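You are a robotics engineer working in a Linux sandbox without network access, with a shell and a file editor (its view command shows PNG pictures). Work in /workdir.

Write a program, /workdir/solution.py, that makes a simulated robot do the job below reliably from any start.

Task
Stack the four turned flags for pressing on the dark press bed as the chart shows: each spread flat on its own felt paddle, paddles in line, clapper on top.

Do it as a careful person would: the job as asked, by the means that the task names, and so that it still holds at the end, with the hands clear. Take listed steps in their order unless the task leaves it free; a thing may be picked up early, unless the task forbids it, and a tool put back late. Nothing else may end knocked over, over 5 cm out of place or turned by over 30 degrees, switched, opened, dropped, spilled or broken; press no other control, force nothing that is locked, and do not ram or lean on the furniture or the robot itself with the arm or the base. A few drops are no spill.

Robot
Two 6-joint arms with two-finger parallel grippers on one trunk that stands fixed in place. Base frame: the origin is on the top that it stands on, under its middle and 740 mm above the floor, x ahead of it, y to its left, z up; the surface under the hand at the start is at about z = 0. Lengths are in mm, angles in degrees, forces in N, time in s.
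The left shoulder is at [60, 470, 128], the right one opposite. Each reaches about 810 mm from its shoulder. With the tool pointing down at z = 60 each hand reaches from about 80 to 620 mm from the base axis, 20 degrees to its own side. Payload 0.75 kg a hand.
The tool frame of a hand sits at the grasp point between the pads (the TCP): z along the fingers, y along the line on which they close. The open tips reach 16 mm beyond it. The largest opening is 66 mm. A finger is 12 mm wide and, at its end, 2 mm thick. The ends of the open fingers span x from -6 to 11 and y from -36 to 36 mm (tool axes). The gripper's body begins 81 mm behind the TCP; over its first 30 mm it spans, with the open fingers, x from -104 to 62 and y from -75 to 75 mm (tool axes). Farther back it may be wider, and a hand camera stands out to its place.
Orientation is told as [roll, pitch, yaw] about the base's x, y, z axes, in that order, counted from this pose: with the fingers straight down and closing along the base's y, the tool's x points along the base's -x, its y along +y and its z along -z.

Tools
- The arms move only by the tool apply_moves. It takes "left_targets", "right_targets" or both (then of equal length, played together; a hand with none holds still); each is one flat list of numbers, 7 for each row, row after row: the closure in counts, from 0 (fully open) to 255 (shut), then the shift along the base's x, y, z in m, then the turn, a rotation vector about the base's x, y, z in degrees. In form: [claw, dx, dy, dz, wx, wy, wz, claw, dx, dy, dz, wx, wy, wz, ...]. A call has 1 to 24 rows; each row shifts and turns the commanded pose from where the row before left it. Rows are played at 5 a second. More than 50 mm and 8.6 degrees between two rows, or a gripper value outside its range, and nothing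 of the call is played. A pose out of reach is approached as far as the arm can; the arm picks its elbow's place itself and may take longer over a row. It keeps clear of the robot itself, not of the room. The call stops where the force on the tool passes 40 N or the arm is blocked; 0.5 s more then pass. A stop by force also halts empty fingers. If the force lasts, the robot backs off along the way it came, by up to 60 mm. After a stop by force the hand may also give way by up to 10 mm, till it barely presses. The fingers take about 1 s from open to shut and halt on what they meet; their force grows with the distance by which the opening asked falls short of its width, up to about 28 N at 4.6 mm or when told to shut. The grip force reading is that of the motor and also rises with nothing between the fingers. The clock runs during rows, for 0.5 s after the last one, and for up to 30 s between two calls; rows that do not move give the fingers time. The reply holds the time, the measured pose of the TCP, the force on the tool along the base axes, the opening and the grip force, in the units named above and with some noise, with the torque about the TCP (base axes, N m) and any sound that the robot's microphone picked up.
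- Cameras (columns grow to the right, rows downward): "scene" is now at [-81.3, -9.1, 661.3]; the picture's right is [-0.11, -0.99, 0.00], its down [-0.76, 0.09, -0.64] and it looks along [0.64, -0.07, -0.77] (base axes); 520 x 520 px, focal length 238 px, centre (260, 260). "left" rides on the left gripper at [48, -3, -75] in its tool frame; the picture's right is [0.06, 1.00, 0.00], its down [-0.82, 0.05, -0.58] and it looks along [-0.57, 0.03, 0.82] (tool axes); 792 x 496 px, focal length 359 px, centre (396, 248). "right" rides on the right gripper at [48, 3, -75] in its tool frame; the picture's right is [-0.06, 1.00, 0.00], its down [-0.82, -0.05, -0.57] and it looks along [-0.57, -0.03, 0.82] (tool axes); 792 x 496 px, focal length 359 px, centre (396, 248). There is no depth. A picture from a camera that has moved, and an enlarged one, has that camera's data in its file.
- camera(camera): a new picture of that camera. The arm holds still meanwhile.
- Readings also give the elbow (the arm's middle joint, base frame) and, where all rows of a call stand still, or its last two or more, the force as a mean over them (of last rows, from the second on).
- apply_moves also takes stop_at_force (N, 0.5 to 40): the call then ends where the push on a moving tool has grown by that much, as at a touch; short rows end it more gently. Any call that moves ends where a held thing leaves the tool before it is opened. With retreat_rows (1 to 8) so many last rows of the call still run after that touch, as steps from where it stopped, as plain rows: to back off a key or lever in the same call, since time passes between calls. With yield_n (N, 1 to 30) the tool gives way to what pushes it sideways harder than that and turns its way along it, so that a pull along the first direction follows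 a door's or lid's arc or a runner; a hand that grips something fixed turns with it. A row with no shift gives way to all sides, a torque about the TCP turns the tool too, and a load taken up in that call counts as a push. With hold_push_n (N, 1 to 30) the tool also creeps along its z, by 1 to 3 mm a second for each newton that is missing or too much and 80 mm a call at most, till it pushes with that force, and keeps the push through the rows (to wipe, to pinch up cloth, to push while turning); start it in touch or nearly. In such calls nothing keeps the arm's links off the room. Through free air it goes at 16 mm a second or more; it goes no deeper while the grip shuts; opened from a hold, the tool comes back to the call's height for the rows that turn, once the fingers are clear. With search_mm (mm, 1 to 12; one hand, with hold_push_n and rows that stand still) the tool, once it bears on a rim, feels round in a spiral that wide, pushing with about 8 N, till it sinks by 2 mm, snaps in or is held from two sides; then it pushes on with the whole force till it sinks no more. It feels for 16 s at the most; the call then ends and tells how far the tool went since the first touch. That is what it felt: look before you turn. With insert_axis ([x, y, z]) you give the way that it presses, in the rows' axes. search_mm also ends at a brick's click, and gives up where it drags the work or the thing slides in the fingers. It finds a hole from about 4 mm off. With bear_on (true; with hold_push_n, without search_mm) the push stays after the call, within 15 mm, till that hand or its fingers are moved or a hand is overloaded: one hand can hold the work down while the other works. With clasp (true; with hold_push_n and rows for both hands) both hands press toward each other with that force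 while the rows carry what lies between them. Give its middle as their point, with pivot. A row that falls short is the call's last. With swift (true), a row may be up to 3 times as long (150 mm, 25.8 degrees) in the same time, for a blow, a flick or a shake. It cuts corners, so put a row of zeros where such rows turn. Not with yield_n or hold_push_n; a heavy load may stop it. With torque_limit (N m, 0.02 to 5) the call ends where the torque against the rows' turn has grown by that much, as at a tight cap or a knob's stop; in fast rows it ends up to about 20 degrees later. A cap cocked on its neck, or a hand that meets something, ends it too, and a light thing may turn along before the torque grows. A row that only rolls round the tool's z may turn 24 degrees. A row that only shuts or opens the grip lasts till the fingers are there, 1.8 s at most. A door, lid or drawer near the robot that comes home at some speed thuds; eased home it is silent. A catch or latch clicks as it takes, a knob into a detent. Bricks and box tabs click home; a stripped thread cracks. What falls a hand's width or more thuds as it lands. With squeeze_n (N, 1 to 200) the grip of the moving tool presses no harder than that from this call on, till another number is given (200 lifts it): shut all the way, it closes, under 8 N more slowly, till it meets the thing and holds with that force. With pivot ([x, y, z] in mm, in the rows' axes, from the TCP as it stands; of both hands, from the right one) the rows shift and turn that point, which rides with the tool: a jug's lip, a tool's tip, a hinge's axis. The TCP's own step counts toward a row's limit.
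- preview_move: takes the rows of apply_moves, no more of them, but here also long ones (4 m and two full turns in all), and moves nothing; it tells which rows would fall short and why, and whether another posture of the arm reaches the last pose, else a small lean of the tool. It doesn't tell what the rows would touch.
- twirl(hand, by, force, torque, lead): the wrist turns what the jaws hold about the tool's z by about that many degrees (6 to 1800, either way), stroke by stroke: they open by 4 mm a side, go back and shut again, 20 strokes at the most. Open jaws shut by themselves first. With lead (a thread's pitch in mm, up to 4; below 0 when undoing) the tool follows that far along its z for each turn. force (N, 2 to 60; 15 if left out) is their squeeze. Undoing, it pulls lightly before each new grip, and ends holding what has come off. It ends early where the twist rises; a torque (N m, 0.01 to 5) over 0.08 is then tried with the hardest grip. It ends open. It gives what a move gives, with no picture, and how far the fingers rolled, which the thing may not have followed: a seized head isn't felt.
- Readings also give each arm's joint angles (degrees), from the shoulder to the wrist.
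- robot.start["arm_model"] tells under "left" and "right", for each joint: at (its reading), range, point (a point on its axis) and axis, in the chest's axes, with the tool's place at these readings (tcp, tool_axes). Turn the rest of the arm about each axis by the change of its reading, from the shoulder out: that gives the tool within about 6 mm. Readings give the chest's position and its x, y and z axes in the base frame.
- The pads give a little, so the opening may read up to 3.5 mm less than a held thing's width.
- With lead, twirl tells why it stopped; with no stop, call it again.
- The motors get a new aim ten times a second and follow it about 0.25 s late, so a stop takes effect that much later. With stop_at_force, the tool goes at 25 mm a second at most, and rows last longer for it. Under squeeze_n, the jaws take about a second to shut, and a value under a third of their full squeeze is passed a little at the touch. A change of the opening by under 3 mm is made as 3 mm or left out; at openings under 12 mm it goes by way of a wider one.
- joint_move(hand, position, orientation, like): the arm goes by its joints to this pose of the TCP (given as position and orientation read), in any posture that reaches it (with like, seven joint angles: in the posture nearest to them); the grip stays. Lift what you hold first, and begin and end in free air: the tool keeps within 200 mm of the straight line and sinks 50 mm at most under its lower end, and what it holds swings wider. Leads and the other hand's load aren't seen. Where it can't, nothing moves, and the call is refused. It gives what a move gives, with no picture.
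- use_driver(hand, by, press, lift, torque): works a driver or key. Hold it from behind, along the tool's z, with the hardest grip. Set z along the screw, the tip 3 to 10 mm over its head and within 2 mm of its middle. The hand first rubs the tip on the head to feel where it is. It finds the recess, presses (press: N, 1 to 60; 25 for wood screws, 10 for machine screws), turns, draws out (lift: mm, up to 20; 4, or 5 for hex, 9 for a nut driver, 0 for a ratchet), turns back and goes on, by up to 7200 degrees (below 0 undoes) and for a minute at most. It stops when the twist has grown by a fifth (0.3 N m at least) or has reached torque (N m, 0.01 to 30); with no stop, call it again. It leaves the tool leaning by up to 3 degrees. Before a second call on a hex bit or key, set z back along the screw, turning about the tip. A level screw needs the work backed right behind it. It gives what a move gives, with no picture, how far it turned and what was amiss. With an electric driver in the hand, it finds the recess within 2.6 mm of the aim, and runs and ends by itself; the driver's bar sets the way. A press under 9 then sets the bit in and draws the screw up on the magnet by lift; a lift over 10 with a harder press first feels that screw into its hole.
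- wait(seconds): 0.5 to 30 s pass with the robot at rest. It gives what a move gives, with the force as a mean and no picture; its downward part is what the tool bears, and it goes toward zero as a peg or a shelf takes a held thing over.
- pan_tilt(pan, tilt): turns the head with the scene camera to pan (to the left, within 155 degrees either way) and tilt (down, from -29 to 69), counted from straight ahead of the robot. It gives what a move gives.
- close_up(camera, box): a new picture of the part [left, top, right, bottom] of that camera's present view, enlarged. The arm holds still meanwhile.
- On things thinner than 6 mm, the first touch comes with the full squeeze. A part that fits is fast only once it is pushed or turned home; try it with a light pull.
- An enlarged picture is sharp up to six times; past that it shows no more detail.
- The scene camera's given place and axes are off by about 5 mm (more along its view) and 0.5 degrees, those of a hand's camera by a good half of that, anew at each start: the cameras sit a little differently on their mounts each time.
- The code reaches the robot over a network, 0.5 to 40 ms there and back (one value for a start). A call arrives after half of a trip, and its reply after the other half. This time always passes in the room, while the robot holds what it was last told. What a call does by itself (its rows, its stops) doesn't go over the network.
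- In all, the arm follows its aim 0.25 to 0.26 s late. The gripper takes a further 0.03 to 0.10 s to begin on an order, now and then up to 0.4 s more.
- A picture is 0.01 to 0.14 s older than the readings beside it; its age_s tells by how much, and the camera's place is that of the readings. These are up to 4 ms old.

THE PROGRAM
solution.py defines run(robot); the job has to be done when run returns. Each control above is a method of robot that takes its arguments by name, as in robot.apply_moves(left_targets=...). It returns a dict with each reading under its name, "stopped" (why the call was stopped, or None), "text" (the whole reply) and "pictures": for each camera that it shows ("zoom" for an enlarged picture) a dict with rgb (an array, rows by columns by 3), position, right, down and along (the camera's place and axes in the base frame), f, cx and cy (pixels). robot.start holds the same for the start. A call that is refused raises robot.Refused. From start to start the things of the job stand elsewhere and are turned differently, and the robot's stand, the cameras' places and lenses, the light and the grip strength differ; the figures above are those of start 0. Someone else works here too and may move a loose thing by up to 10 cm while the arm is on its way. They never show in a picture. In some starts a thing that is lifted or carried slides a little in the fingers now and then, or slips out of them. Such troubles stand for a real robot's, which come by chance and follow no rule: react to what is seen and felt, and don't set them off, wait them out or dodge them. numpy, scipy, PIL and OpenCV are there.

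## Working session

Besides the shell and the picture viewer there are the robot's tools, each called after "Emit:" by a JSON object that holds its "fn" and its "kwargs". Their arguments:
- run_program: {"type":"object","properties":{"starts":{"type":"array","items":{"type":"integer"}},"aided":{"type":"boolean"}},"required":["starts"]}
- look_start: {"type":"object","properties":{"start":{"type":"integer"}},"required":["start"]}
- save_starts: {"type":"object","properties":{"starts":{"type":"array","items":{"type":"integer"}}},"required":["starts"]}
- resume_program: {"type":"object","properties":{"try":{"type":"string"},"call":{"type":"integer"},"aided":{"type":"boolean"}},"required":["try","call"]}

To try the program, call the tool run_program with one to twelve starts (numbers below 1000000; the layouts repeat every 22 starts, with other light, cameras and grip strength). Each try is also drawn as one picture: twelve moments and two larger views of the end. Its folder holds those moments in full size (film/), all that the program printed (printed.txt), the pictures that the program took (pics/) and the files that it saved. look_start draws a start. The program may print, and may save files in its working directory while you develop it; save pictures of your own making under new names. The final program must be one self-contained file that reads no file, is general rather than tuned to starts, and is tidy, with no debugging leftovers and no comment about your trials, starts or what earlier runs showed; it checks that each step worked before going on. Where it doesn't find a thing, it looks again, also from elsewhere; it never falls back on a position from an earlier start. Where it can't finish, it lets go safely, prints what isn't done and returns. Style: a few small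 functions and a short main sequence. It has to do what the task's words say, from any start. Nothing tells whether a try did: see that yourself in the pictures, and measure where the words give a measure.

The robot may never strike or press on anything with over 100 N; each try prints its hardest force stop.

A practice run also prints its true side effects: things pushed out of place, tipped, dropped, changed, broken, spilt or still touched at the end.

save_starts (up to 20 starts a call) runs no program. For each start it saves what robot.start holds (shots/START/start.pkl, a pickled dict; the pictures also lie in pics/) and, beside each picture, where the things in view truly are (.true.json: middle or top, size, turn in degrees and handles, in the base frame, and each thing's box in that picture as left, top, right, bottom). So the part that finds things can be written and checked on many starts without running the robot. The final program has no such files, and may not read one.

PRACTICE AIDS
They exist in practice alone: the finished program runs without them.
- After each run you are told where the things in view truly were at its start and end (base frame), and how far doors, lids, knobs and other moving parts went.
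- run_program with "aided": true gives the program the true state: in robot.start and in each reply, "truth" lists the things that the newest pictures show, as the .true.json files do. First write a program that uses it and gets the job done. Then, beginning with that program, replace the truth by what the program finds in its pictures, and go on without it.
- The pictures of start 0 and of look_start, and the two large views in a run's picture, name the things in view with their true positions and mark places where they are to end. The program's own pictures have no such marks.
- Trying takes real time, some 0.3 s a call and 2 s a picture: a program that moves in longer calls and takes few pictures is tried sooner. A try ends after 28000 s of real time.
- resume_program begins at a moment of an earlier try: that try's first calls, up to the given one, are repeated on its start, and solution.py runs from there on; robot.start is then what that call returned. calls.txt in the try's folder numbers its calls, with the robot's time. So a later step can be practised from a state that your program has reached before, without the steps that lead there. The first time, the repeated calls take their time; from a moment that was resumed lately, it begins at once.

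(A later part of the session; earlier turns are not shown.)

```bash
cd /workdir && ls && ls src dev tmp runs && cat src/a_geometry.py src/b_vision.py
```

```text
dev
pics
runs
shots
solution.py
src
start0
tmp
dev:
base.py
e1.py
e2.py
e3.py
e4.py
e5.py
kin.py
log.py
util.py
vis0.py

runs:
002_start1
003_start0
004_start9
005_start9
006_start9
007_start17
007_start8
007_start9
008_start8
008_start9
011_start0
012_start0
013_start1
013_start12
013_start14
013_start16
013_start19
013_start4
013_start9

src:
a_geometry.py
b_vision.py
c_arm.py
d_cell.py

tmp:
a.png
c1.py
c2.py
chart.png
err.pkl
f1.py
fit007_start17.png
fit007_start8.png
fit007_start9.png
fm.py
g1.py
j1.py
j2.py
k1.py
lay.py
lay2.py
m0.png
m1.png
m2.png
m3.png
mm.py
mont.py
s1.py
t1.py
v1.py
v2.py
v3.py
z.png
"""Stack four flags for pressing as the chart shows: paddle, flag, ..., clapper.

Lengths are in mm and angles in degrees. A pose is a 4 x 4 matrix in the base frame.
A hand's pose has z pointing back along the fingers and y along their closing line.
"""
from itertools import product

import cv2
import numpy as np
from numpy.linalg import inv, norm

CHART_ORDER = ("deer", "holly", "star", "forest")


class Trouble(Exception):
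    """A step did not work out; look again before going on."""


# ---------------------------------------------------------------- geometry

def rotation(vector):
    return cv2.Rodrigues(np.radians(np.asarray(vector, float)))[0]


def frame(position, axes):
    result = np.eye(4)
    result[:3, :3], result[:3, 3] = axes, position
    return result


def pose(x=0, y=0, z=0, yaw=0, pitch=0, roll=0):
    return frame((x, y, z), rotation((0, 0, yaw)) @ rotation((0, pitch, 0)) @ rotation((roll, 0, 0)))


def nudged(start, twist):
    """The pose shifted by twist[:3] and turned about its own origin by twist[3:]."""
    return frame(start[:3, 3] + twist[:3], rotation(twist[3:]) @ start[:3, :3])


def between(start, end):
    """The twist that takes one pose to another."""
    turn = cv2.Rodrigues(end[:3, :3] @ start[:3, :3].T)[0].ravel()
    return np.r_[end[:3, 3] - start[:3, 3], np.degrees(turn)]


def apply(transform, points):
    return np.asarray(points) @ transform[:3, :3].T + transform[:3, 3]


def raised(start, by):
    return pose(z=by) @ start


def heading(of):
    return np.degrees(np.arctan2(of[1, 0], of[0, 0]))


def tilt(of):
    return np.degrees(np.arccos(min(of[2, 2], 1)))


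def wrapped(angle, period=360):
    return (angle + period / 2) % period - period / 2


# ---------------------------------------------------------------- the things

# Colours as (log red/blue, log red/green, log brightness), counted from the table top's.
COLOUR_GAIN = np.array([1.0, 1.5, 0.45])
COLOURS = {name: COLOUR_GAIN * value for name, value in dict(
    table=(0, 0, 0), board=(-0.6, -0.26, -0.04), bed=(0.04, 0.12, -0.4), wood=(0, 0, 0.15),
    felt=(-0.42, -0.15, -0.25), clapper=(0.23, 0.12, -0.3), deer=(-0.07, -0.07, -0.47),
    holly=(0.75, 1, -0.84), star=(-0.27, -0.11, 0.23), forest=(-0.25, -0.19, -0.85)).items()}
FLAG_CORNERS = np.array([[33.3, -38, 0], [33.3, 38, 0], [-66.7, 0, 0]])


class Shape:
    """Outline and bulk of one kind of thing, in a frame at the middle of its underside.

    edges: (start, end, height seen from outside, from inside, colour inside, outside or None)
    boxes: (least x, greatest x, half width, height, colour on top)
    """

    def __init__(self, edges, boxes, yaws):
        self.edges, self.boxes, self.yaws = edges, boxes, yaws
        self.lines = []
        for start, end, *_ in edges:
            along = np.subtract(end, start)
            points = np.linspace(start, end, int(norm(along) / 4) + 1)
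            self.lines.append((np.c_[points, np.zeros(len(points))],
                               np.array([along[1], -along[0], 0]) / norm(along)))


def sides(back, front, half, trim, which, *looks):
    """Edges of a rectangle, short of its corners: front, left, back, right."""
    ends = {"f": ((front, trim - half), (front, half - trim)), "l": ((front - trim, half), (back + trim, half)),
            "b": ((back, half - trim), (back, trim - half)), "r": ((back + trim, -half), (front - trim, -half))}
    return [(*ends[side], *looks) for side in which]


def flag_shape(colour):
    corners = FLAG_CORNERS[:, :2]
    return Shape([(0.95 * a + 0.05 * b, 0.05 * a + 0.95 * b, 1, 1, colour, None)
                  for a, b in zip(corners, np.roll(corners, -1, 0))], [], range(0, 360, 5))


SHAPES = {
    "board": Shape(sides(-160, 160, 380, 5, "flbr", 12, 12, "board", None),
                   [(-160, 160, 380, 12, "board")], range(-12, 13)),
    "bed": Shape(sides(-94.5, 94.5, 94.5, 8, "flbr", 1.5, 22.5, "bed", None),
                 [(-95, 95, 95, 24, "bed")], range(-45, 45, 3)),
    "paddle": Shape(sides(-66, 66, 42.5, 5, "lr", 13, 10.7, "felt", "wood")
                    + sides(-66, 66, 42.5, 5, "fb", 10.7, 10.7, "felt", "wood")
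                    + sides(-67.5, 67.5, 50, 8, "lr", 0, 13, "wood", None)
                    + sides(-103.5, -67.5, 15, 5, "lbr", 0, 10, "wood", None),
                    [(-67.5, 67.5, 50, 13, "felt"), (-103.5, -67.5, 15, 10, "wood")], range(0, 360, 5)),
    "clapper": Shape(sides(-51, 51, 46, 8, "flbr", 2, 27, "clapper", None),
                     [(-52, 52, 47, 30, "clapper"), (-42, 42, 13, 56, "clapper")], range(0, 180, 5)),
    **{name: flag_shape(name) for name in CHART_ORDER}}

# How far a pose may be wrong, as a twist.
KNOWN = np.array([1.5, 1.5, 0.5, 0.3, 0.3, 0.8])
FLAT = np.array([5, 5, 0.5, 0.3, 0.3, 4])
FREE = np.array([5, 5, 4, 4, 4, 4])


class Thing:
    def __init__(self, kind, where):
        self.kind, self.shape, self.pose = kind, SHAPES[kind], where
        self.matched = self.shown = 0

    @property
    def place(self):
        return self.pose[:3, 3]

    @property
    def confirmed(self):
        """Whether the last picture showed its outline where it was expected."""
        return self.matched >= max(10, 0.55 * self.shown)

    def distance(self, points):
        """How far outside its footprint the points lie, for each of its boxes."""
        x, y, _ = np.moveaxis(apply(inv(self.pose), points), -1, 0)
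        return [np.maximum(np.maximum(back - x, x - front), abs(y) - half)
                for back, front, half, *_ in self.shape.boxes]

    def hides(self, eye, points):
        eye, points = apply(inv(self.pose), eye), apply(inv(self.pose), points)
        hidden, ray = np.zeros(points.shape[:-1], bool), points - eye + 1e-6
        short = 1 - 6 / norm(ray, axis=-1)
        for back, front, half, height, _ in self.shape.boxes:
            one = (np.array([back - 1, -half - 1, 1]) - eye) / ray
            other = (np.array([front + 1, half + 1, height]) - eye) / ray
            hidden |= np.minimum(one, other).max(-1) < np.minimum(np.maximum(one, other).min(-1), short)
        return hidden


def ground(things, points, below=np.inf, margin=0):
    """Height and colour of the top surface at the points, of things that stand below a height."""
    height = np.zeros(np.shape(points)[:-1])
    colour = np.zeros(np.shape(points))
    for thing in things:
        if thing.place[2] < below:
            for box, distance in zip(thing.shape.boxes, thing.distance(points)):
                over = (distance < margin) & (thing.place[2] + box[3] > height)
                height = np.where(over, thing.place[2] + box[3], height)
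                colour = np.where(over[..., None], COLOURS[box[4]], colour)
    return height, colour


# ---------------------------------------------------------------- pictures

class View:
    """A picture, taken by a camera that is mounted on some carrier."""

    def __init__(self, picture, carrier, mount):
        self.carrier, self.mount = carrier, mount
        self.focus, self.centre = picture["f"], np.array([picture["cx"], picture["cy"]]) - 0.5
        logs = np.log(cv2.GaussianBlur(picture["rgb"].astype(np.float32), (0, 0), 1) + 12)
        red, green, blue = np.moveaxis(logs, -1, 0)
        self.colours = (np.dstack([red - blue, red - green, logs.mean(2)]) * COLOUR_GAIN).astype(np.float32)
        self.clear = np.pad(np.ones(np.subtract(red.shape, 6), np.float32), 3)

    @property
    def camera(self):
        return self.carrier @ self.mount

    @property
    def eye(self):
        return self.camera[:3, 3]

    def project(self, points):
        local = apply(inv(self.camera), points)
        return self.centre + self.focus * local[..., :2] / np.maximum(local[..., 2:], 1)

    def mask(self, points):
        outline = cv2.convexHull(self.project(points).astype(np.int32))
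        cv2.fillConvexPoly(self.clear, outline, 0)
        cv2.polylines(self.clear, [outline], True, 0, 12)

    def shows(self, points, things):
        shown = sample(self.clear, self.project(points)) > 0.99
        for thing in things:
            shown &= ~thing.hides(self.eye, points)
        return shown


def camera_pose(picture):
    axes = np.c_[picture["right"], picture["down"], picture["along"]]
    left, _, right = np.linalg.svd(axes)
    return frame(picture["position"], left @ right)


def sample(image, pixels):
    grid = np.atleast_2d(pixels[..., 0]).astype(np.float32), np.atleast_2d(pixels[..., 1]).astype(np.float32)
    return cv2.remap(image, *grid, cv2.INTER_LINEAR).reshape(pixels.shape[:-1] + image.shape[2:])


def unit(vectors):
    return vectors / (norm(vectors, axis=-1, keepdims=True) + 1e-9)


def outline(view, thing, things):
    """Points of a thing's edges that the view shows: places, outward normals, colour steps."""
    parts = []
    for (points, normal), (_, _, low, high, inside, outside) in zip(thing.shape.lines, thing.shape.edges):
        points, normal = apply(thing.pose, points), thing.pose[:3, :3] @ normal
        points = points + thing.pose[:3, 2] * (low if (view.eye - points[0]) @ normal > 0 else high)
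        beyond = COLOURS[outside] if outside else ground(things, points + 2 * normal, thing.place[2] - 7)[1]
        parts.append(np.c_[points, np.broadcast_to(normal, points.shape),
                           np.broadcast_to(COLOURS[inside] - beyond, points.shape)])
    parts = np.vstack(parts)
    return parts[view.shows(parts[:, :3], [other for other in things if other is not thing])]


def edge_offsets(view, pixels, across, steps, reach):
    """How many pixels along `across` each expected colour step is found; nan if it is not."""
    span = np.arange(-int(reach.max()) - 3, int(reach.max()) + 4)
    lines = pixels[:, None] + span[:, None] * across[:, None]
    level = np.einsum("ijk,ik->ij", sample(view.colours, lines), unit(steps))
    level[sample(view.clear, lines) < 0.99] = np.nan
    drop = (level[:, :-4] + level[:, 1:-3] - level[:, 3:-1] - level[:, 4:]) / 2
    before, peak, after, span = drop[:, :-2], drop[:, 1:-1], drop[:, 2:], span[3:-3]
    plain = 0.35 * norm(steps, axis=1, keepdims=True).clip(0.2)
    found = (peak > 0.3 * plain) & (peak >= before) & (peak > after) & (abs(span) <= reach[:, None])
    merit = np.where(found, np.minimum(peak / plain, 1 + peak / plain / 10) * (1.5 - abs(span) / reach[:, None] / 2), 0)
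    best = np.arange(len(pixels)), merit.argmax(1)
    shift = 0.5 * (before - after)[best] / np.minimum((before - 2 * peak + after)[best], -1e-6)
    return np.where(found[best], span[best[1]] + shift, np.nan)


def fit(view, things, slack, camera_doubt):
    """Fit the view's carrier and the things in `slack` to the edges in the picture.

    Returns the carrier's correction, what doubt remains about it, and the things' fitted poses.
    """
    doubt = np.diag(np.r_[np.zeros(6), np.ravel(list(slack.values()))] ** 2)
    doubt[:6, :6] = camera_doubt
    prior, change = inv(doubt), np.zeros(len(doubt))
    carrier, copies = view.carrier, {thing: Thing(thing.kind, thing.pose) for thing in slack}
    scene = [copies.get(thing, thing) for thing in things]
    certainty = prior
    for spread in (2.5, 2, 1.3, 0.8, 0.4, 0.2, 0.1):
        outlines = [outline(view, copy, scene) for copy in copies.values()]
        owner = np.repeat(np.arange(len(outlines)), [len(part) for part in outlines])
        points, normals, steps = np.hsplit(np.vstack(outlines), 3)
        if not len(points):
            owner = close = np.zeros(0, int)
            break
        pixels = view.project(points)
        slope = np.stack([view.project(points + step) - pixels for step in np.eye(3)], -1)
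        along = np.einsum("ijk,ik->ij", slope, np.cross(normals, (0, 0, 1)))
        across = unit(along[:, ::-1] * (1, -1))
        across *= np.sign(np.einsum("ijk,ik,ij->i", slope, normals, across))[:, None]
        pull = np.einsum("ij,ijk->ik", across, slope)
        rows = np.zeros((len(points), len(slack) + 1, 6))
        middles = np.array([copy.place for copy in copies.values()])[owner]
        rows[:, 0] = -np.c_[pull, np.radians(np.cross(points - view.carrier[:3, 3], pull))]
        rows[np.arange(len(points)), owner + 1] = np.c_[pull, np.radians(np.cross(points - middles, pull))]
        rows = rows.reshape(len(points), -1)
        reach = (spread * np.sqrt((rows @ doubt * rows).sum(1))).clip(3, 60)
        offsets = edge_offsets(view, pixels, across, steps, reach)
        found, offsets, step = ~np.isnan(offsets), np.nan_to_num(offsets), np.zeros(len(doubt))
        for _ in range(4):
            weights = 0.25 * found / (1 + (4 * (offsets - rows @ step) / reach) ** 2)
            certainty = rows.T * weights @ rows + prior
            step = np.linalg.solve(certainty, rows.T @ (weights * offsets) - prior @ change)
        close = found & (abs(offsets - rows @ step) < norm(pull, axis=1).clip(1.3))
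        change += step
        view.carrier = nudged(carrier, change[:6])
        for (thing, copy), twist in zip(copies.items(), change[6:].reshape(-1, 6)):
            copy.pose = nudged(thing.pose, twist)
    for index, thing in enumerate(slack):
        thing.matched, thing.shown = close[owner == index].sum(), (owner == index).sum()
    return change[:6], inv(certainty)[:6, :6], {thing: copy.pose for thing, copy in copies.items()}


def candidates(view, things, kind, height, area, count):
    """The poses in an area at which the outline of a kind of thing fits the view best."""
    shape, pitch = SHAPES[kind], 2.5
    pad = int(max(abs(points).max() for points, _ in shape.lines) * 1.5 / pitch)
    xs, ys = np.arange(*area[:2], pitch), np.arange(*area[2:], pitch)
    floor = np.dstack([*np.meshgrid(xs, ys, indexing="ij"), np.full((len(xs), len(ys)), height)])
    beneath, toward = ground(things, floor, height - 7)[1], (view.eye - floor).astype(np.float32)

    def slopes(level, inside, outside):
        points = floor + (0, 0, level)
        colours = cv2.GaussianBlur(sample(view.colours, view.project(points)), (0, 0), 0.9)
        step = unit(COLOURS[inside] - (COLOURS[outside] if outside else beneath))
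        slope = np.array([(part * step).sum(-1) for part in np.gradient(-colours, axis=(0, 1))])
        shown = cv2.erode(view.shows(points, things).astype(np.float32), np.ones((3, 3)))
        return np.float32([*slope / np.sqrt((slope ** 2).sum(0) + 0.025 ** 2), shown])

    layers = {key: slopes(*key) for key in {(level, *edge[4:]) for edge in shape.edges for level in edge[2:4]}}
    best, best_yaw = np.zeros((2, *floor.shape[:2]), np.float32)
    for yaw in shape.yaws:
        score, turned = np.zeros_like(best), pose(yaw=yaw)
        for (points, normal), (_, _, low, high, *colours) in zip(shape.lines, shape.edges):
            normal = np.float32(apply(turned, normal))
            x, y, shown = np.where(toward @ normal > 0, layers[low, *colours], layers[high, *colours])
            merit = np.pad(shown * ((x * normal[0] + y * normal[1]).clip(0) ** 3 - 0.3), pad)
            for i, j in np.round(apply(turned, points[::2])[:, :2] / pitch).astype(int) + pad:
                score += merit[i:i + len(xs), j:j + len(ys)]
        best_yaw[score > best] = yaw
        best = np.maximum(best, score)
    poses = []
    for _ in range(count):
        i, j = np.unravel_index(best.argmax(), best.shape)
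        if best[i, j] > 2:
            poses.append(pose(xs[i], ys[j], height, best_yaw[i, j]))
        cv2.circle(best, (int(j), int(i)), 16, 0, -1)
    return poses
```

```bash
cd /workdir && cat src/c_arm.py src/d_cell.py dev/log.py dev/util.py
```

```text
# ---------------------------------------------------------------- arms

JOINTS = [0, 1, 3, 4, 5, 6]                           # the joints that move, of the seven read
SAG = np.array([0, 1.0, 0.35, 0, 0, 0])               # how far gravity draws each past its aim
PLAY = np.array([0.12, 0.8, 0.4, 0.15, 0.18, 0.12])   # how far friction holds each back
JOINT_DOUBT = np.array([0.5, 0.6, 0.6, 2, 1.2, 3])    # how far a joint may be from its reading
DRIFT = np.array([1.2, 1.2, 1.2, 0.35, 0.35, 0.35])   # what that leaves unexplained, per 300 mm
WIDEST = 66
TIPS = pose(z=16)                                     # the hand, seen from between its fingertips
FINGER = np.array([[-6, 0, -16], [6, 0, -16], [-6, 3, -16], [6, 3, -16], [-8, 22, 5], [9, 22, 5], [-8, 0, 5],
                   [9, 0, 5], [-9, 40, 25], [12, 40, 25], [13, 0, 56], [13, 45, 56]], float)
BODY = np.array([*product((-62, 20, 104), (-75, 0, 75), [81]), *product((-70, -40), (-20, 20), [60])], float)


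def finger_points(gap):
    return [(FINGER + (0, gap / 2, 0)) * (1, side, 1) for side in (-1, 1)]


def fingertip_error(picture, mount):
    """How far from their given place the open fingertips appear to the hand's camera."""
    view, brightness = View(picture, np.eye(4), mount), cv2.GaussianBlur(picture["rgb"], (0, 0), 0.8).max(2)
    corners, rays = np.array([[-6, -33, -16], [-6, 33, -16]]), []
    for side, (column, row) in zip((-1, 1), view.project(corners).astype(int) - (45, 35)):
        window = brightness[row:row + 95, column:column + 90]
        dark = np.uint8(window < min(0.45 * np.percentile(window, 85), 75))
        labels = cv2.connectedComponents(cv2.morphologyEx(dark, cv2.MORPH_OPEN, np.ones((2, 2))))[1]
        rows, columns = np.nonzero(labels == np.bincount(labels[labels > 0], minlength=1).argmax())
        tip = (rows + side * columns / 2).argmin()
        rays.append(mount[:3, :3] @ [*((column + columns[tip], row + rows[tip]) - view.centre) / view.focus, 1])
    depths = np.linalg.lstsq(np.c_[-rays[0], rays[1]], corners[1] - corners[0], rcond=None)[0]
    return mount[:3, 3] + depths @ rays / 2 - corners.mean(0)


class Arm:
    """One arm: its kinematics, moves that allow for friction, and its true pose as seen."""

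    def __init__(self, robot, side):
        self.robot, self.side = robot, side
        model, chest = robot.start["arm_model"][side], robot.start["chest position"]
        self.home, self.limits, self.axes, self.pivots = (
            np.array(model[key], float)[JOINTS] for key in ("at", "range", "axis", "point"))
        self.axes /= norm(self.axes, axis=1)[:, None]
        self.pivots += chest
        self.at_home = self.read_pose(robot.start)
        self.mount = inv(self.at_home) @ camera_pose(robot.start["pictures"][side])
        self.tip_errors = []
        self.opening, self.way = WIDEST, np.array([0, 1, 1, 0, 0, 0])
        self.error = np.zeros(12)    # of each joint, then of the hand as a twist
        self.doubt = self.first_doubt = np.diag(np.r_[JOINT_DOUBT, 5, 5, 5, 0.4, 0.4, 0.4] ** 2)
        self.read(robot.start)
        self.forget_aim()

    def read_pose(self, reply):
        roll, pitch, yaw = reply[self.side + "_orientation"]
        return pose(*reply[self.side + "_position"], yaw, pitch, roll)

    def read(self, reply):
        self.joints = np.array(reply[self.side + "_joint angles"])[JOINTS]
        self.gap = reply[self.side + "_finger_gap"]
        self.refine(self.read_pose(reply))

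    def refine(self, hand):
        joints = self.solve(hand, self.joints)
        if abs(joints - self.joints).max() < 2:
            self.joints = joints

    def forward(self, joints):
        """The hand's pose at these joint angles, and its twist for one degree of each."""
        chain, axes, pivots = np.eye(4), [], []
        for axis, pivot, angle in zip(self.axes, self.pivots, joints - self.home):
            axes.append(chain[:3, :3] @ axis)
            pivots.append(apply(chain, pivot))
            turn = rotation(axis * angle)
            chain = chain @ frame(pivot - turn @ pivot, turn)
        hand = chain @ self.at_home
        return hand, np.c_[np.radians(np.cross(axes, hand[:3, 3] - pivots)), axes].T

    def solve(self, hand, joints):
        for _ in range(15):
            now, jacobian = self.forward(joints)
            step = np.linalg.lstsq(jacobian, between(now, hand), rcond=None)[0]
            joints = joints + np.clip(step, -25, 25)
            if abs(step).max() < 0.01:
                return joints
        return np.full(6, np.nan)

    def pose_at(self, joints):
        """Where the hand truly is at these readings, going by what its camera has seen."""
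        return nudged(self.forward(joints + self.error[:6])[0], self.error[6:])

    @property
    def pose(self):
        return self.pose_at(self.joints)

    def joints_for(self, hand, margin=(1, 1, 4, 1, 1, 1)):
        """The readings at which the hand truly has this pose, or None if it is out of reach."""
        x, y, z = apply(hand, (0, 0, 200)) - self.pivots[1]
        if norm((x, y, z)) > 630:
            return None
        bearing = np.degrees(np.arctan2(y, x))
        waist, roll = self.axes[0, 2] * np.array([bearing, wrapped(bearing - heading(hand))])
        joints = self.solve(nudged(hand, -self.error[6:]), np.array([waist, 15, 80, 0, 85, roll])) - self.error[:6]
        joints[5] = wrapped(joints[5])
        inside = (joints > self.limits[:, 0] + margin) & (joints < self.limits[:, 1] - margin)
        return joints if inside.all() else None

    def view(self):
        picture = self.robot.camera(camera=self.side)["pictures"][self.side]
        self.refine(camera_pose(picture) @ inv(self.mount))
        if self.gap > WIDEST - 1 and norm(error := fingertip_error(picture, self.mount)) < 9:
            self.tip_errors.append(error)
        view = View(picture, self.pose, pose(*-np.median(self.tip_errors or [np.zeros(3)], 0)) @ self.mount)
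        for finger in finger_points(self.gap):
            view.mask(apply(self.pose, finger))
        return view

    @property
    def error_effect(self):
        return np.c_[self.forward(self.joints)[1], np.eye(6)]

    @property
    def pose_doubt(self):
        return self.error_effect @ self.doubt @ self.error_effect.T

    def learn(self, correction, remaining):
        """Put a correction of the hand's pose down to errors of the joints (a Kalman step)."""
        gain = self.doubt @ self.error_effect.T @ inv(self.pose_doubt)
        self.doubt = self.doubt - gain @ (self.pose_doubt - remaining) @ gain.T
        self.error = self.error + gain @ correction

    def forget_aim(self):
        """Estimate the commanded joints anew, after the robot has changed them by itself."""
        self.aim = self.joints - SAG + PLAY * self.way

    def play(self, twists, **options):
        """Play rows of shifts and turns; a stop is trouble."""
        rows = [[round(255 * (1 - self.opening / WIDEST)), *twist[:3] / 1000, *twist[3:]] for twist in twists]
        for first in range(0, len(rows), 24):
            targets = {self.side + "_targets": np.ravel(rows[first:first + 24]).tolist()}
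            reply = self.robot.apply_moves(**targets, **options)
            self.read(reply)
            if reply["stopped"]:
                self.forget_aim()
                raise Trouble(f"the {self.side} arm was stopped: {reply['stopped']}")

    def line(self, start, hand, stride=30, pivot=(0, 0, 0)):
        """Joint angles that take a point of the hand along a straight line, gently at both ends."""
        goal = self.joints_for(hand)
        if goal is None:
            return None
        first, last = (apply(self.forward(joints)[0], pivot) for joints in (start, goal))
        change, path = goal - start, []
        count = int(max(norm(last - first) / stride, norm([change[0] - change[5], *change[3:5] / 2]) / 5.5)) + 1
        for part in (1 - np.cos(np.linspace(0, np.pi, count + 1)[1:])) / 2:
            axes = self.forward(start + part * change)[0][:3, :3]
            path.append(self.solve(frame(first + part * (last - first) - axes @ pivot, axes), start + part * change))
        return None if np.isnan(path).any() else path

    def follow(self, hand, stride, pivot=(0, 0, 0), **options):
        """Play a line to the pose, each joint aimed past its friction; returns the joints' miss."""
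        path = self.line(self.joints, hand, stride, pivot)
        if path is None:
            raise Trouble(f"the {self.side} arm can't reach {hand[:3, 3].round()}")
        twists, last = [], self.joints
        for joints in path:
            moving = abs(joints - last) > 0.12
            self.way, last = np.where(moving, np.sign(joints - last), self.way), np.where(moving, joints, last)
            aim = np.where(moving, joints - SAG + PLAY * self.way, self.aim)
            twist, self.aim = between(self.forward(self.aim)[0], self.forward(aim)[0]), aim
            parts = int(max(norm(twist[:3]) / 49, norm(twist[3:]) / 8.5)) + 1
            twists += [twist / parts] * parts
        travelled = sum(norm(twist[:3]) / 300 + norm(twist[3:]) / 90 for twist in twists)
        self.doubt = self.doubt + travelled * np.diag(np.r_[np.zeros(6), DRIFT] ** 2)
        self.play(twists, **options)
        return self.joints - path[-1]

    def move(self, hand, stride=30, within=12, pivot=(0, 0, 0)):
        """Go straight to the pose, and correct what is left down to about `within` mm."""
        for _ in range(4):
            lag = self.follow(hand, stride, pivot)
            self.aim = self.aim + 0.6 * lag.clip(-1.5, 1.5)
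            miss = between(self.pose, hand)
            miss = max(norm(miss[:3]), 2.5 * norm(miss[3:]))
            if miss > 20:
                self.forget_aim()
                raise Trouble(f"the {self.side} arm fell short of {hand[:3, 3].round()}")
            if miss < within:
                return

    def press(self, force, rows=1):
        """Let the fingertips sink until they bear on what is below."""
        before = self.pose
        self.play([np.zeros(6)] * rows, hold_push_n=force)
        sunk = (inv(before) @ self.pose)[2, 3]
        self.aim = self.solve(self.forward(self.aim)[0] @ pose(z=sunk), self.aim)

    def fingers(self, opening):
        if opening != self.opening:
            self.opening = opening
            self.play([np.zeros(6)])


# ---------------------------------------------------------------- knowing where things are

WORK_AREA = (90, 530, -640, 600)    # least and greatest x, least and greatest y
STEADY = np.eye(6) * 0.01           # the doubt about a camera that has been fitted
OTHER_TURNS = {"paddle": (0, 180), "clapper": (0, 90)}
# A flag's print: its two hues against the ground's, and the spread of its brightness.
PRINTS = dict(deer=(-0.07, -0.1, 0.4), holly=(0.75, 1.5, 0.08), star=(-0.27, -0.16, 0.04), forest=(-0.25, -0.28, 0.64))


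def print_of(view, flag, things):
    """Which flag the print inside this outline belongs to."""
    edge = np.vstack([points for points, _ in flag.shape.lines])
    inner = apply(flag.pose, np.vstack([edge * part for part in (0.3, 0.5, 0.6, 0.7, 0.8, 0.85)]) + (0, 0, 1))
    outer = apply(flag.pose, np.vstack([points + 4 * normal for points, normal in flag.shape.lines]) + (0, 0, 1))
    inner, outer = (points[view.shows(points, things)] for points in (inner, outer))
    if min(len(inner), len(outer)) < 6:
        return None
    table = np.median(sample(view.colours, view.project(outer)) - ground(things, outer, flag.place[2] - 7)[1], 0)
    colours = sample(view.colours, view.project(inner)) - table
    seen = (*np.median(colours, 0)[:2], np.ptp(np.percentile(colours[:, 2], (20, 90))))
    return min(PRINTS, key=lambda name: norm(np.subtract(PRINTS[name], seen)))


def find(view, things, kind, height, area=WORK_AREA, count=1, camera_doubt=STEADY):
    """Up to `count` things of a kind that the view shows in the area, at about this height."""
    found, carrier = [], view.carrier
    for start in candidates(view, things, kind, height, area, count + 2):
        tries = [Thing(kind, start @ pose(yaw=turn)) for turn in OTHER_TURNS.get(kind, [0])]
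        for thing in tries:
            slack = FLAT if kind in (*CHART_ORDER, "board") else FREE
            thing.pose = fit(view, things + found + [thing], {thing: slack}, camera_doubt)[2][thing]
            view.carrier = carrier
        thing = max(tries, key=lambda one: 3 * one.matched - one.shown)
        taken = any(norm(other.place - thing.place) < 45 for other in things + found if other.kind == kind)
        if thing.confirmed and not taken and (kind not in PRINTS or print_of(view, thing, things) == kind):
            found.append(thing)
    return sorted(found, key=lambda one: one.shown - 3 * one.matched)[:count]


def around(place, radius):
    return place[0] - radius, place[0] + radius, place[1] - radius, place[1] + radius


def levelled(thing, things, eye):
    """The thing's pose, laid flat on what is below it if it was seen nearly so."""
    height = ground(things, thing.place, thing.place[2] - 3)[0]
    if tilt(thing.pose) > 2.5 or abs(thing.place[2] - height) > 5:
        return thing.pose
    ray = thing.place - eye
    return pose(*thing.place + ray * (height - thing.place[2]) / ray[2], heading(thing.pose))


class Cell:
    """The robot, and what it knows of the things in front of it."""

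    def __init__(self, robot):
        self.robot, self.right, self.left = robot, Arm(robot, "right"), Arm(robot, "left")
        self.board = self.bed = self.scene_camera = self.tiles = None
        self.stack = []    # what has been put on the bed for good, lowest first
        self.loose = []

    @property
    def things(self):
        return [thing for thing in (self.board, self.bed) if thing] + self.stack + self.loose

    def besides(self, thing):
        return [other for other in self.things if other is not thing]

    @property
    def top(self):
        """The uppermost rigid part of the stack."""
        return [thing for thing in (self.bed, *self.stack) if thing.shape.boxes][-1]

    def overview(self):
        """The work area as the scene camera sees it, joined from three enlarged pictures."""
        if self.tiles is None:
            self.robot.pan_tilt(pan=0, tilt=58)
            picture = self.robot.camera(camera="scene")["pictures"]["scene"]
            self.scene_camera = camera_pose(picture)
            pixels = View(picture, self.scene_camera, np.eye(4)).project([*product((140, 530), (-610, 590), [0])])
            size = int(max(np.ptp(pixels, axis=0) / (3, 1))) + 1
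            left, top = ((pixels.min(0) + pixels.max(0)) / 2 - (1.5 * size, size / 2)).astype(int).tolist()
            self.tiles = [[left + k * size, top, left + (k + 1) * size, top + size] for k in range(3)]
        tiles = [self.robot.close_up(camera="scene", box=box)["pictures"]["zoom"] for box in self.tiles]
        rgb = tiles[0]["rgb"] * 1.0
        for tile in tiles[1:]:
            rgb = np.hstack([rgb, tile["rgb"] * np.median((rgb[:, -1] + 1) / (tile["rgb"][:, 0] + 1.0), 0)])
        return View({**tiles[0], "rgb": rgb}, self.scene_camera, np.eye(4))

    def survey(self):
        """Find everything anew with the scene camera."""
        self.park(self.left)
        self.park(self.right)
        view = self.overview()
        if self.board is None:
            self.find_board(view)
        self.find_stack(view)
        self.loose = []
        on_top = self.top.place[2] + self.top.shape.boxes[0][3]
        for kind, total in (("paddle", 4), ("clapper", 1), *product(CHART_ORDER, [1])):
            for height, area in ((0, WORK_AREA),) * (kind in PRINTS) + ((12, WORK_AREA), (on_top, around(self.bed.place, 130))):
                missing = total - sum(thing.kind == kind for thing in self.things)
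                for thing in find(view, self.things, kind, height, area, missing) if missing else []:
                    thing.pose = levelled(thing, self.things, view.eye)
                    self.loose.append(thing)

    def find_board(self, view):
        """Find the board, and by its known size correct the scene camera's given pose."""
        doubt = np.diag([4, 4, 6, 0.5, 0.5, 0.3]) ** 2
        for board in find(view, [], "board", 0, camera_doubt=doubt):
            board.pose = fit(view, [board], {board: FLAT * (3, 3, 0.2, 0.1, 0.1, 1)}, doubt)[2][board]
            self.board, self.scene_camera = board, view.carrier
        if self.board is None:
            raise Trouble("the board is not to be seen")

    def find_stack(self, view):
        """Find the bed, and carry the stack along if the bed has moved."""
        beds = find(view, [self.board], "bed", 12)
        if not beds:
            raise Trouble("the press bed is not to be seen")
        now = levelled(beds[0], [self.board], view.eye)
        if self.bed is None:
            self.bed = beds[0]
        now = now @ pose(yaw=90 * round(wrapped(heading(self.bed.pose) - heading(now)) / 90))
        for thing in self.stack if norm(now[:3, 3] - self.bed.place) > 5 else []:
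            thing.pose = now @ inv(self.bed.pose) @ thing.pose
        self.bed.pose = now

    def look(self, arm, target=None, slack=FLAT):
        """Take a picture with the hand; correct the arm's pose by it, and the target's."""
        view = arm.view()
        slacks = {thing: KNOWN if tilt(thing.pose) < 0.8 else FREE / 2 for thing in self.things}
        if target:
            slacks[target] = slack
        for doubt in (arm.doubt, arm.doubt + arm.first_doubt / 4, arm.doubt + arm.first_doubt):
            arm.doubt, view.carrier = doubt, arm.pose
            correction, remaining, poses = fit(view, self.things, slacks, arm.pose_doubt)
            others = self.besides(target)
            if sum(thing.matched for thing in others) >= 0.45 * sum(thing.shown for thing in others) - 10:
                break
        else:
            raise Trouble(f"the {arm.side} hand's picture doesn't show things where they were")
        arm.learn(correction, remaining)
        if target and target.confirmed:
            target.pose = poses[target]
        return view

    def locate(self, arm, thing):
        """Bring a thing's pose up to date with the hand's camera; returns how far it changed."""
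        before, others = thing.pose, self.besides(thing)
        view = self.look(arm, thing, FREE if thing.shape.boxes else FLAT)
        if not thing.confirmed:
            found = find(view, others, thing.kind, thing.place[2], around(thing.place, 125))
            if not found:
                raise Trouble(f"the {thing.kind} is not where it was")
            thing.pose, thing.matched, thing.shown = found[0].pose, found[0].matched, found[0].shown
        if thing.shape.boxes:
            thing.pose = levelled(thing, others, view.eye)
        return norm(between(before, thing.pose))

    def travel(self, arm, hand):
        """Take the empty hand to a pose, over whatever stands on the way."""
        here = arm.pose
        if norm(between(here, hand)[[0, 1, 5]]) > 20:
            safe = ground(self.things, np.linspace(here[:3, 3], hand[:3, 3], 20), margin=70)[0].max() + 45
            for end in (here, hand):
                if end[2, 3] < safe - 5:
                    arm.move(raised(end, safe - end[2, 3]))
        arm.move(hand)

    def park(self, arm):
        rest = pose(*arm.pivots[1, :2] * (1, 1.06) + (240, 0), 300)
        if norm(between(arm.pose, rest)) > 40:
            self.travel(arm, rest)

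    def approach(self, arm, thing, grip, height):
        """Hover over a grip on the thing until a picture shows that it is still there."""
        self.park(self.left if arm is self.right else self.right)
        for _ in range(3):
            self.travel(arm, raised(thing.pose @ grip, height))
            if self.locate(arm, thing) < 20:
                return
        raise Trouble(f"the {thing.kind} doesn't stay in place")




import pickle
np.set_printoptions(precision=1,suppress=True,linewidth=200)
class Log:
    def __init__(s,robot): s.r=robot; s.start=robot.start; s.Refused=robot.Refused; s.log=[('start',{},robot.start)]; s.last=robot.start; s.truth={}; s.f=open('dev.txt','w')
    def __getattr__(s,n):
        def f(**k):
            r=getattr(s.r,n)(**k); s.log.append((n,k,r)); s.last=r if 'time_s' in r else s.last; return r
        return f
    def say(s,*a): print(len(s.log)-1,'t%.0f'%s.last['time_s'],*a,file=s.f,flush=True)
    def save(s): pickle.dump(s.log,open('log.pkl','wb'))
_play=Arm.play
def play(s,tw,**k):
    q=s.joints.copy()
    try: _play(s,tw,**k)
    finally: s.robot.log[-1][2]['dev']=dict(side=s.side,q0=q,q=s.joints.copy(),aim=s.aim.copy(),way=s.way.copy(),n=len(tw),pose=s.pose,error=s.error.copy())
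Arm.play=play
import pickle,numpy as np,cv2
np.set_printoptions(precision=2,suppress=True,linewidth=200)
def load(d): return pickle.load(open(f'/workdir/runs/{d}/log.pkl','rb'))
def proj(c,P):
    d=np.asarray(P,float)-c['position']; z=d@c['along']
    return np.stack([c['cx']+c['f']*(d@c['right'])/z,c['cy']+c['f']*(d@c['down'])/z],-1)
def rect(c,centre,yaw,z,half=110,s=3,grid=True):
    g=(np.arange(2*half*s)+.5)/s-half
    U,V=np.meshgrid(-g,-g,indexing='ij'); a=np.radians(yaw)
    P=np.stack([centre[0]+U*np.cos(a)-V*np.sin(a),centre[1]+U*np.sin(a)+V*np.cos(a),0*U+z],-1)
    m=proj(c,P).astype(np.float32)-0.5
    im=cv2.remap(c['rgb'],m[...,0],m[...,1],cv2.INTER_CUBIC)
    if grid:
        for k in range(-half//10*10,half,10):
            i=(k+half)*s; L=14 if k%50==0 else 6
            cv2.line(im,(i,0),(i,L),(255,0,0),1); cv2.line(im,(0,i),(L,i),(255,0,0),1)
    return im
def save(n,im): cv2.imwrite('/workdir/tmp/'+n,np.ascontiguousarray(im[...,::-1]))
```

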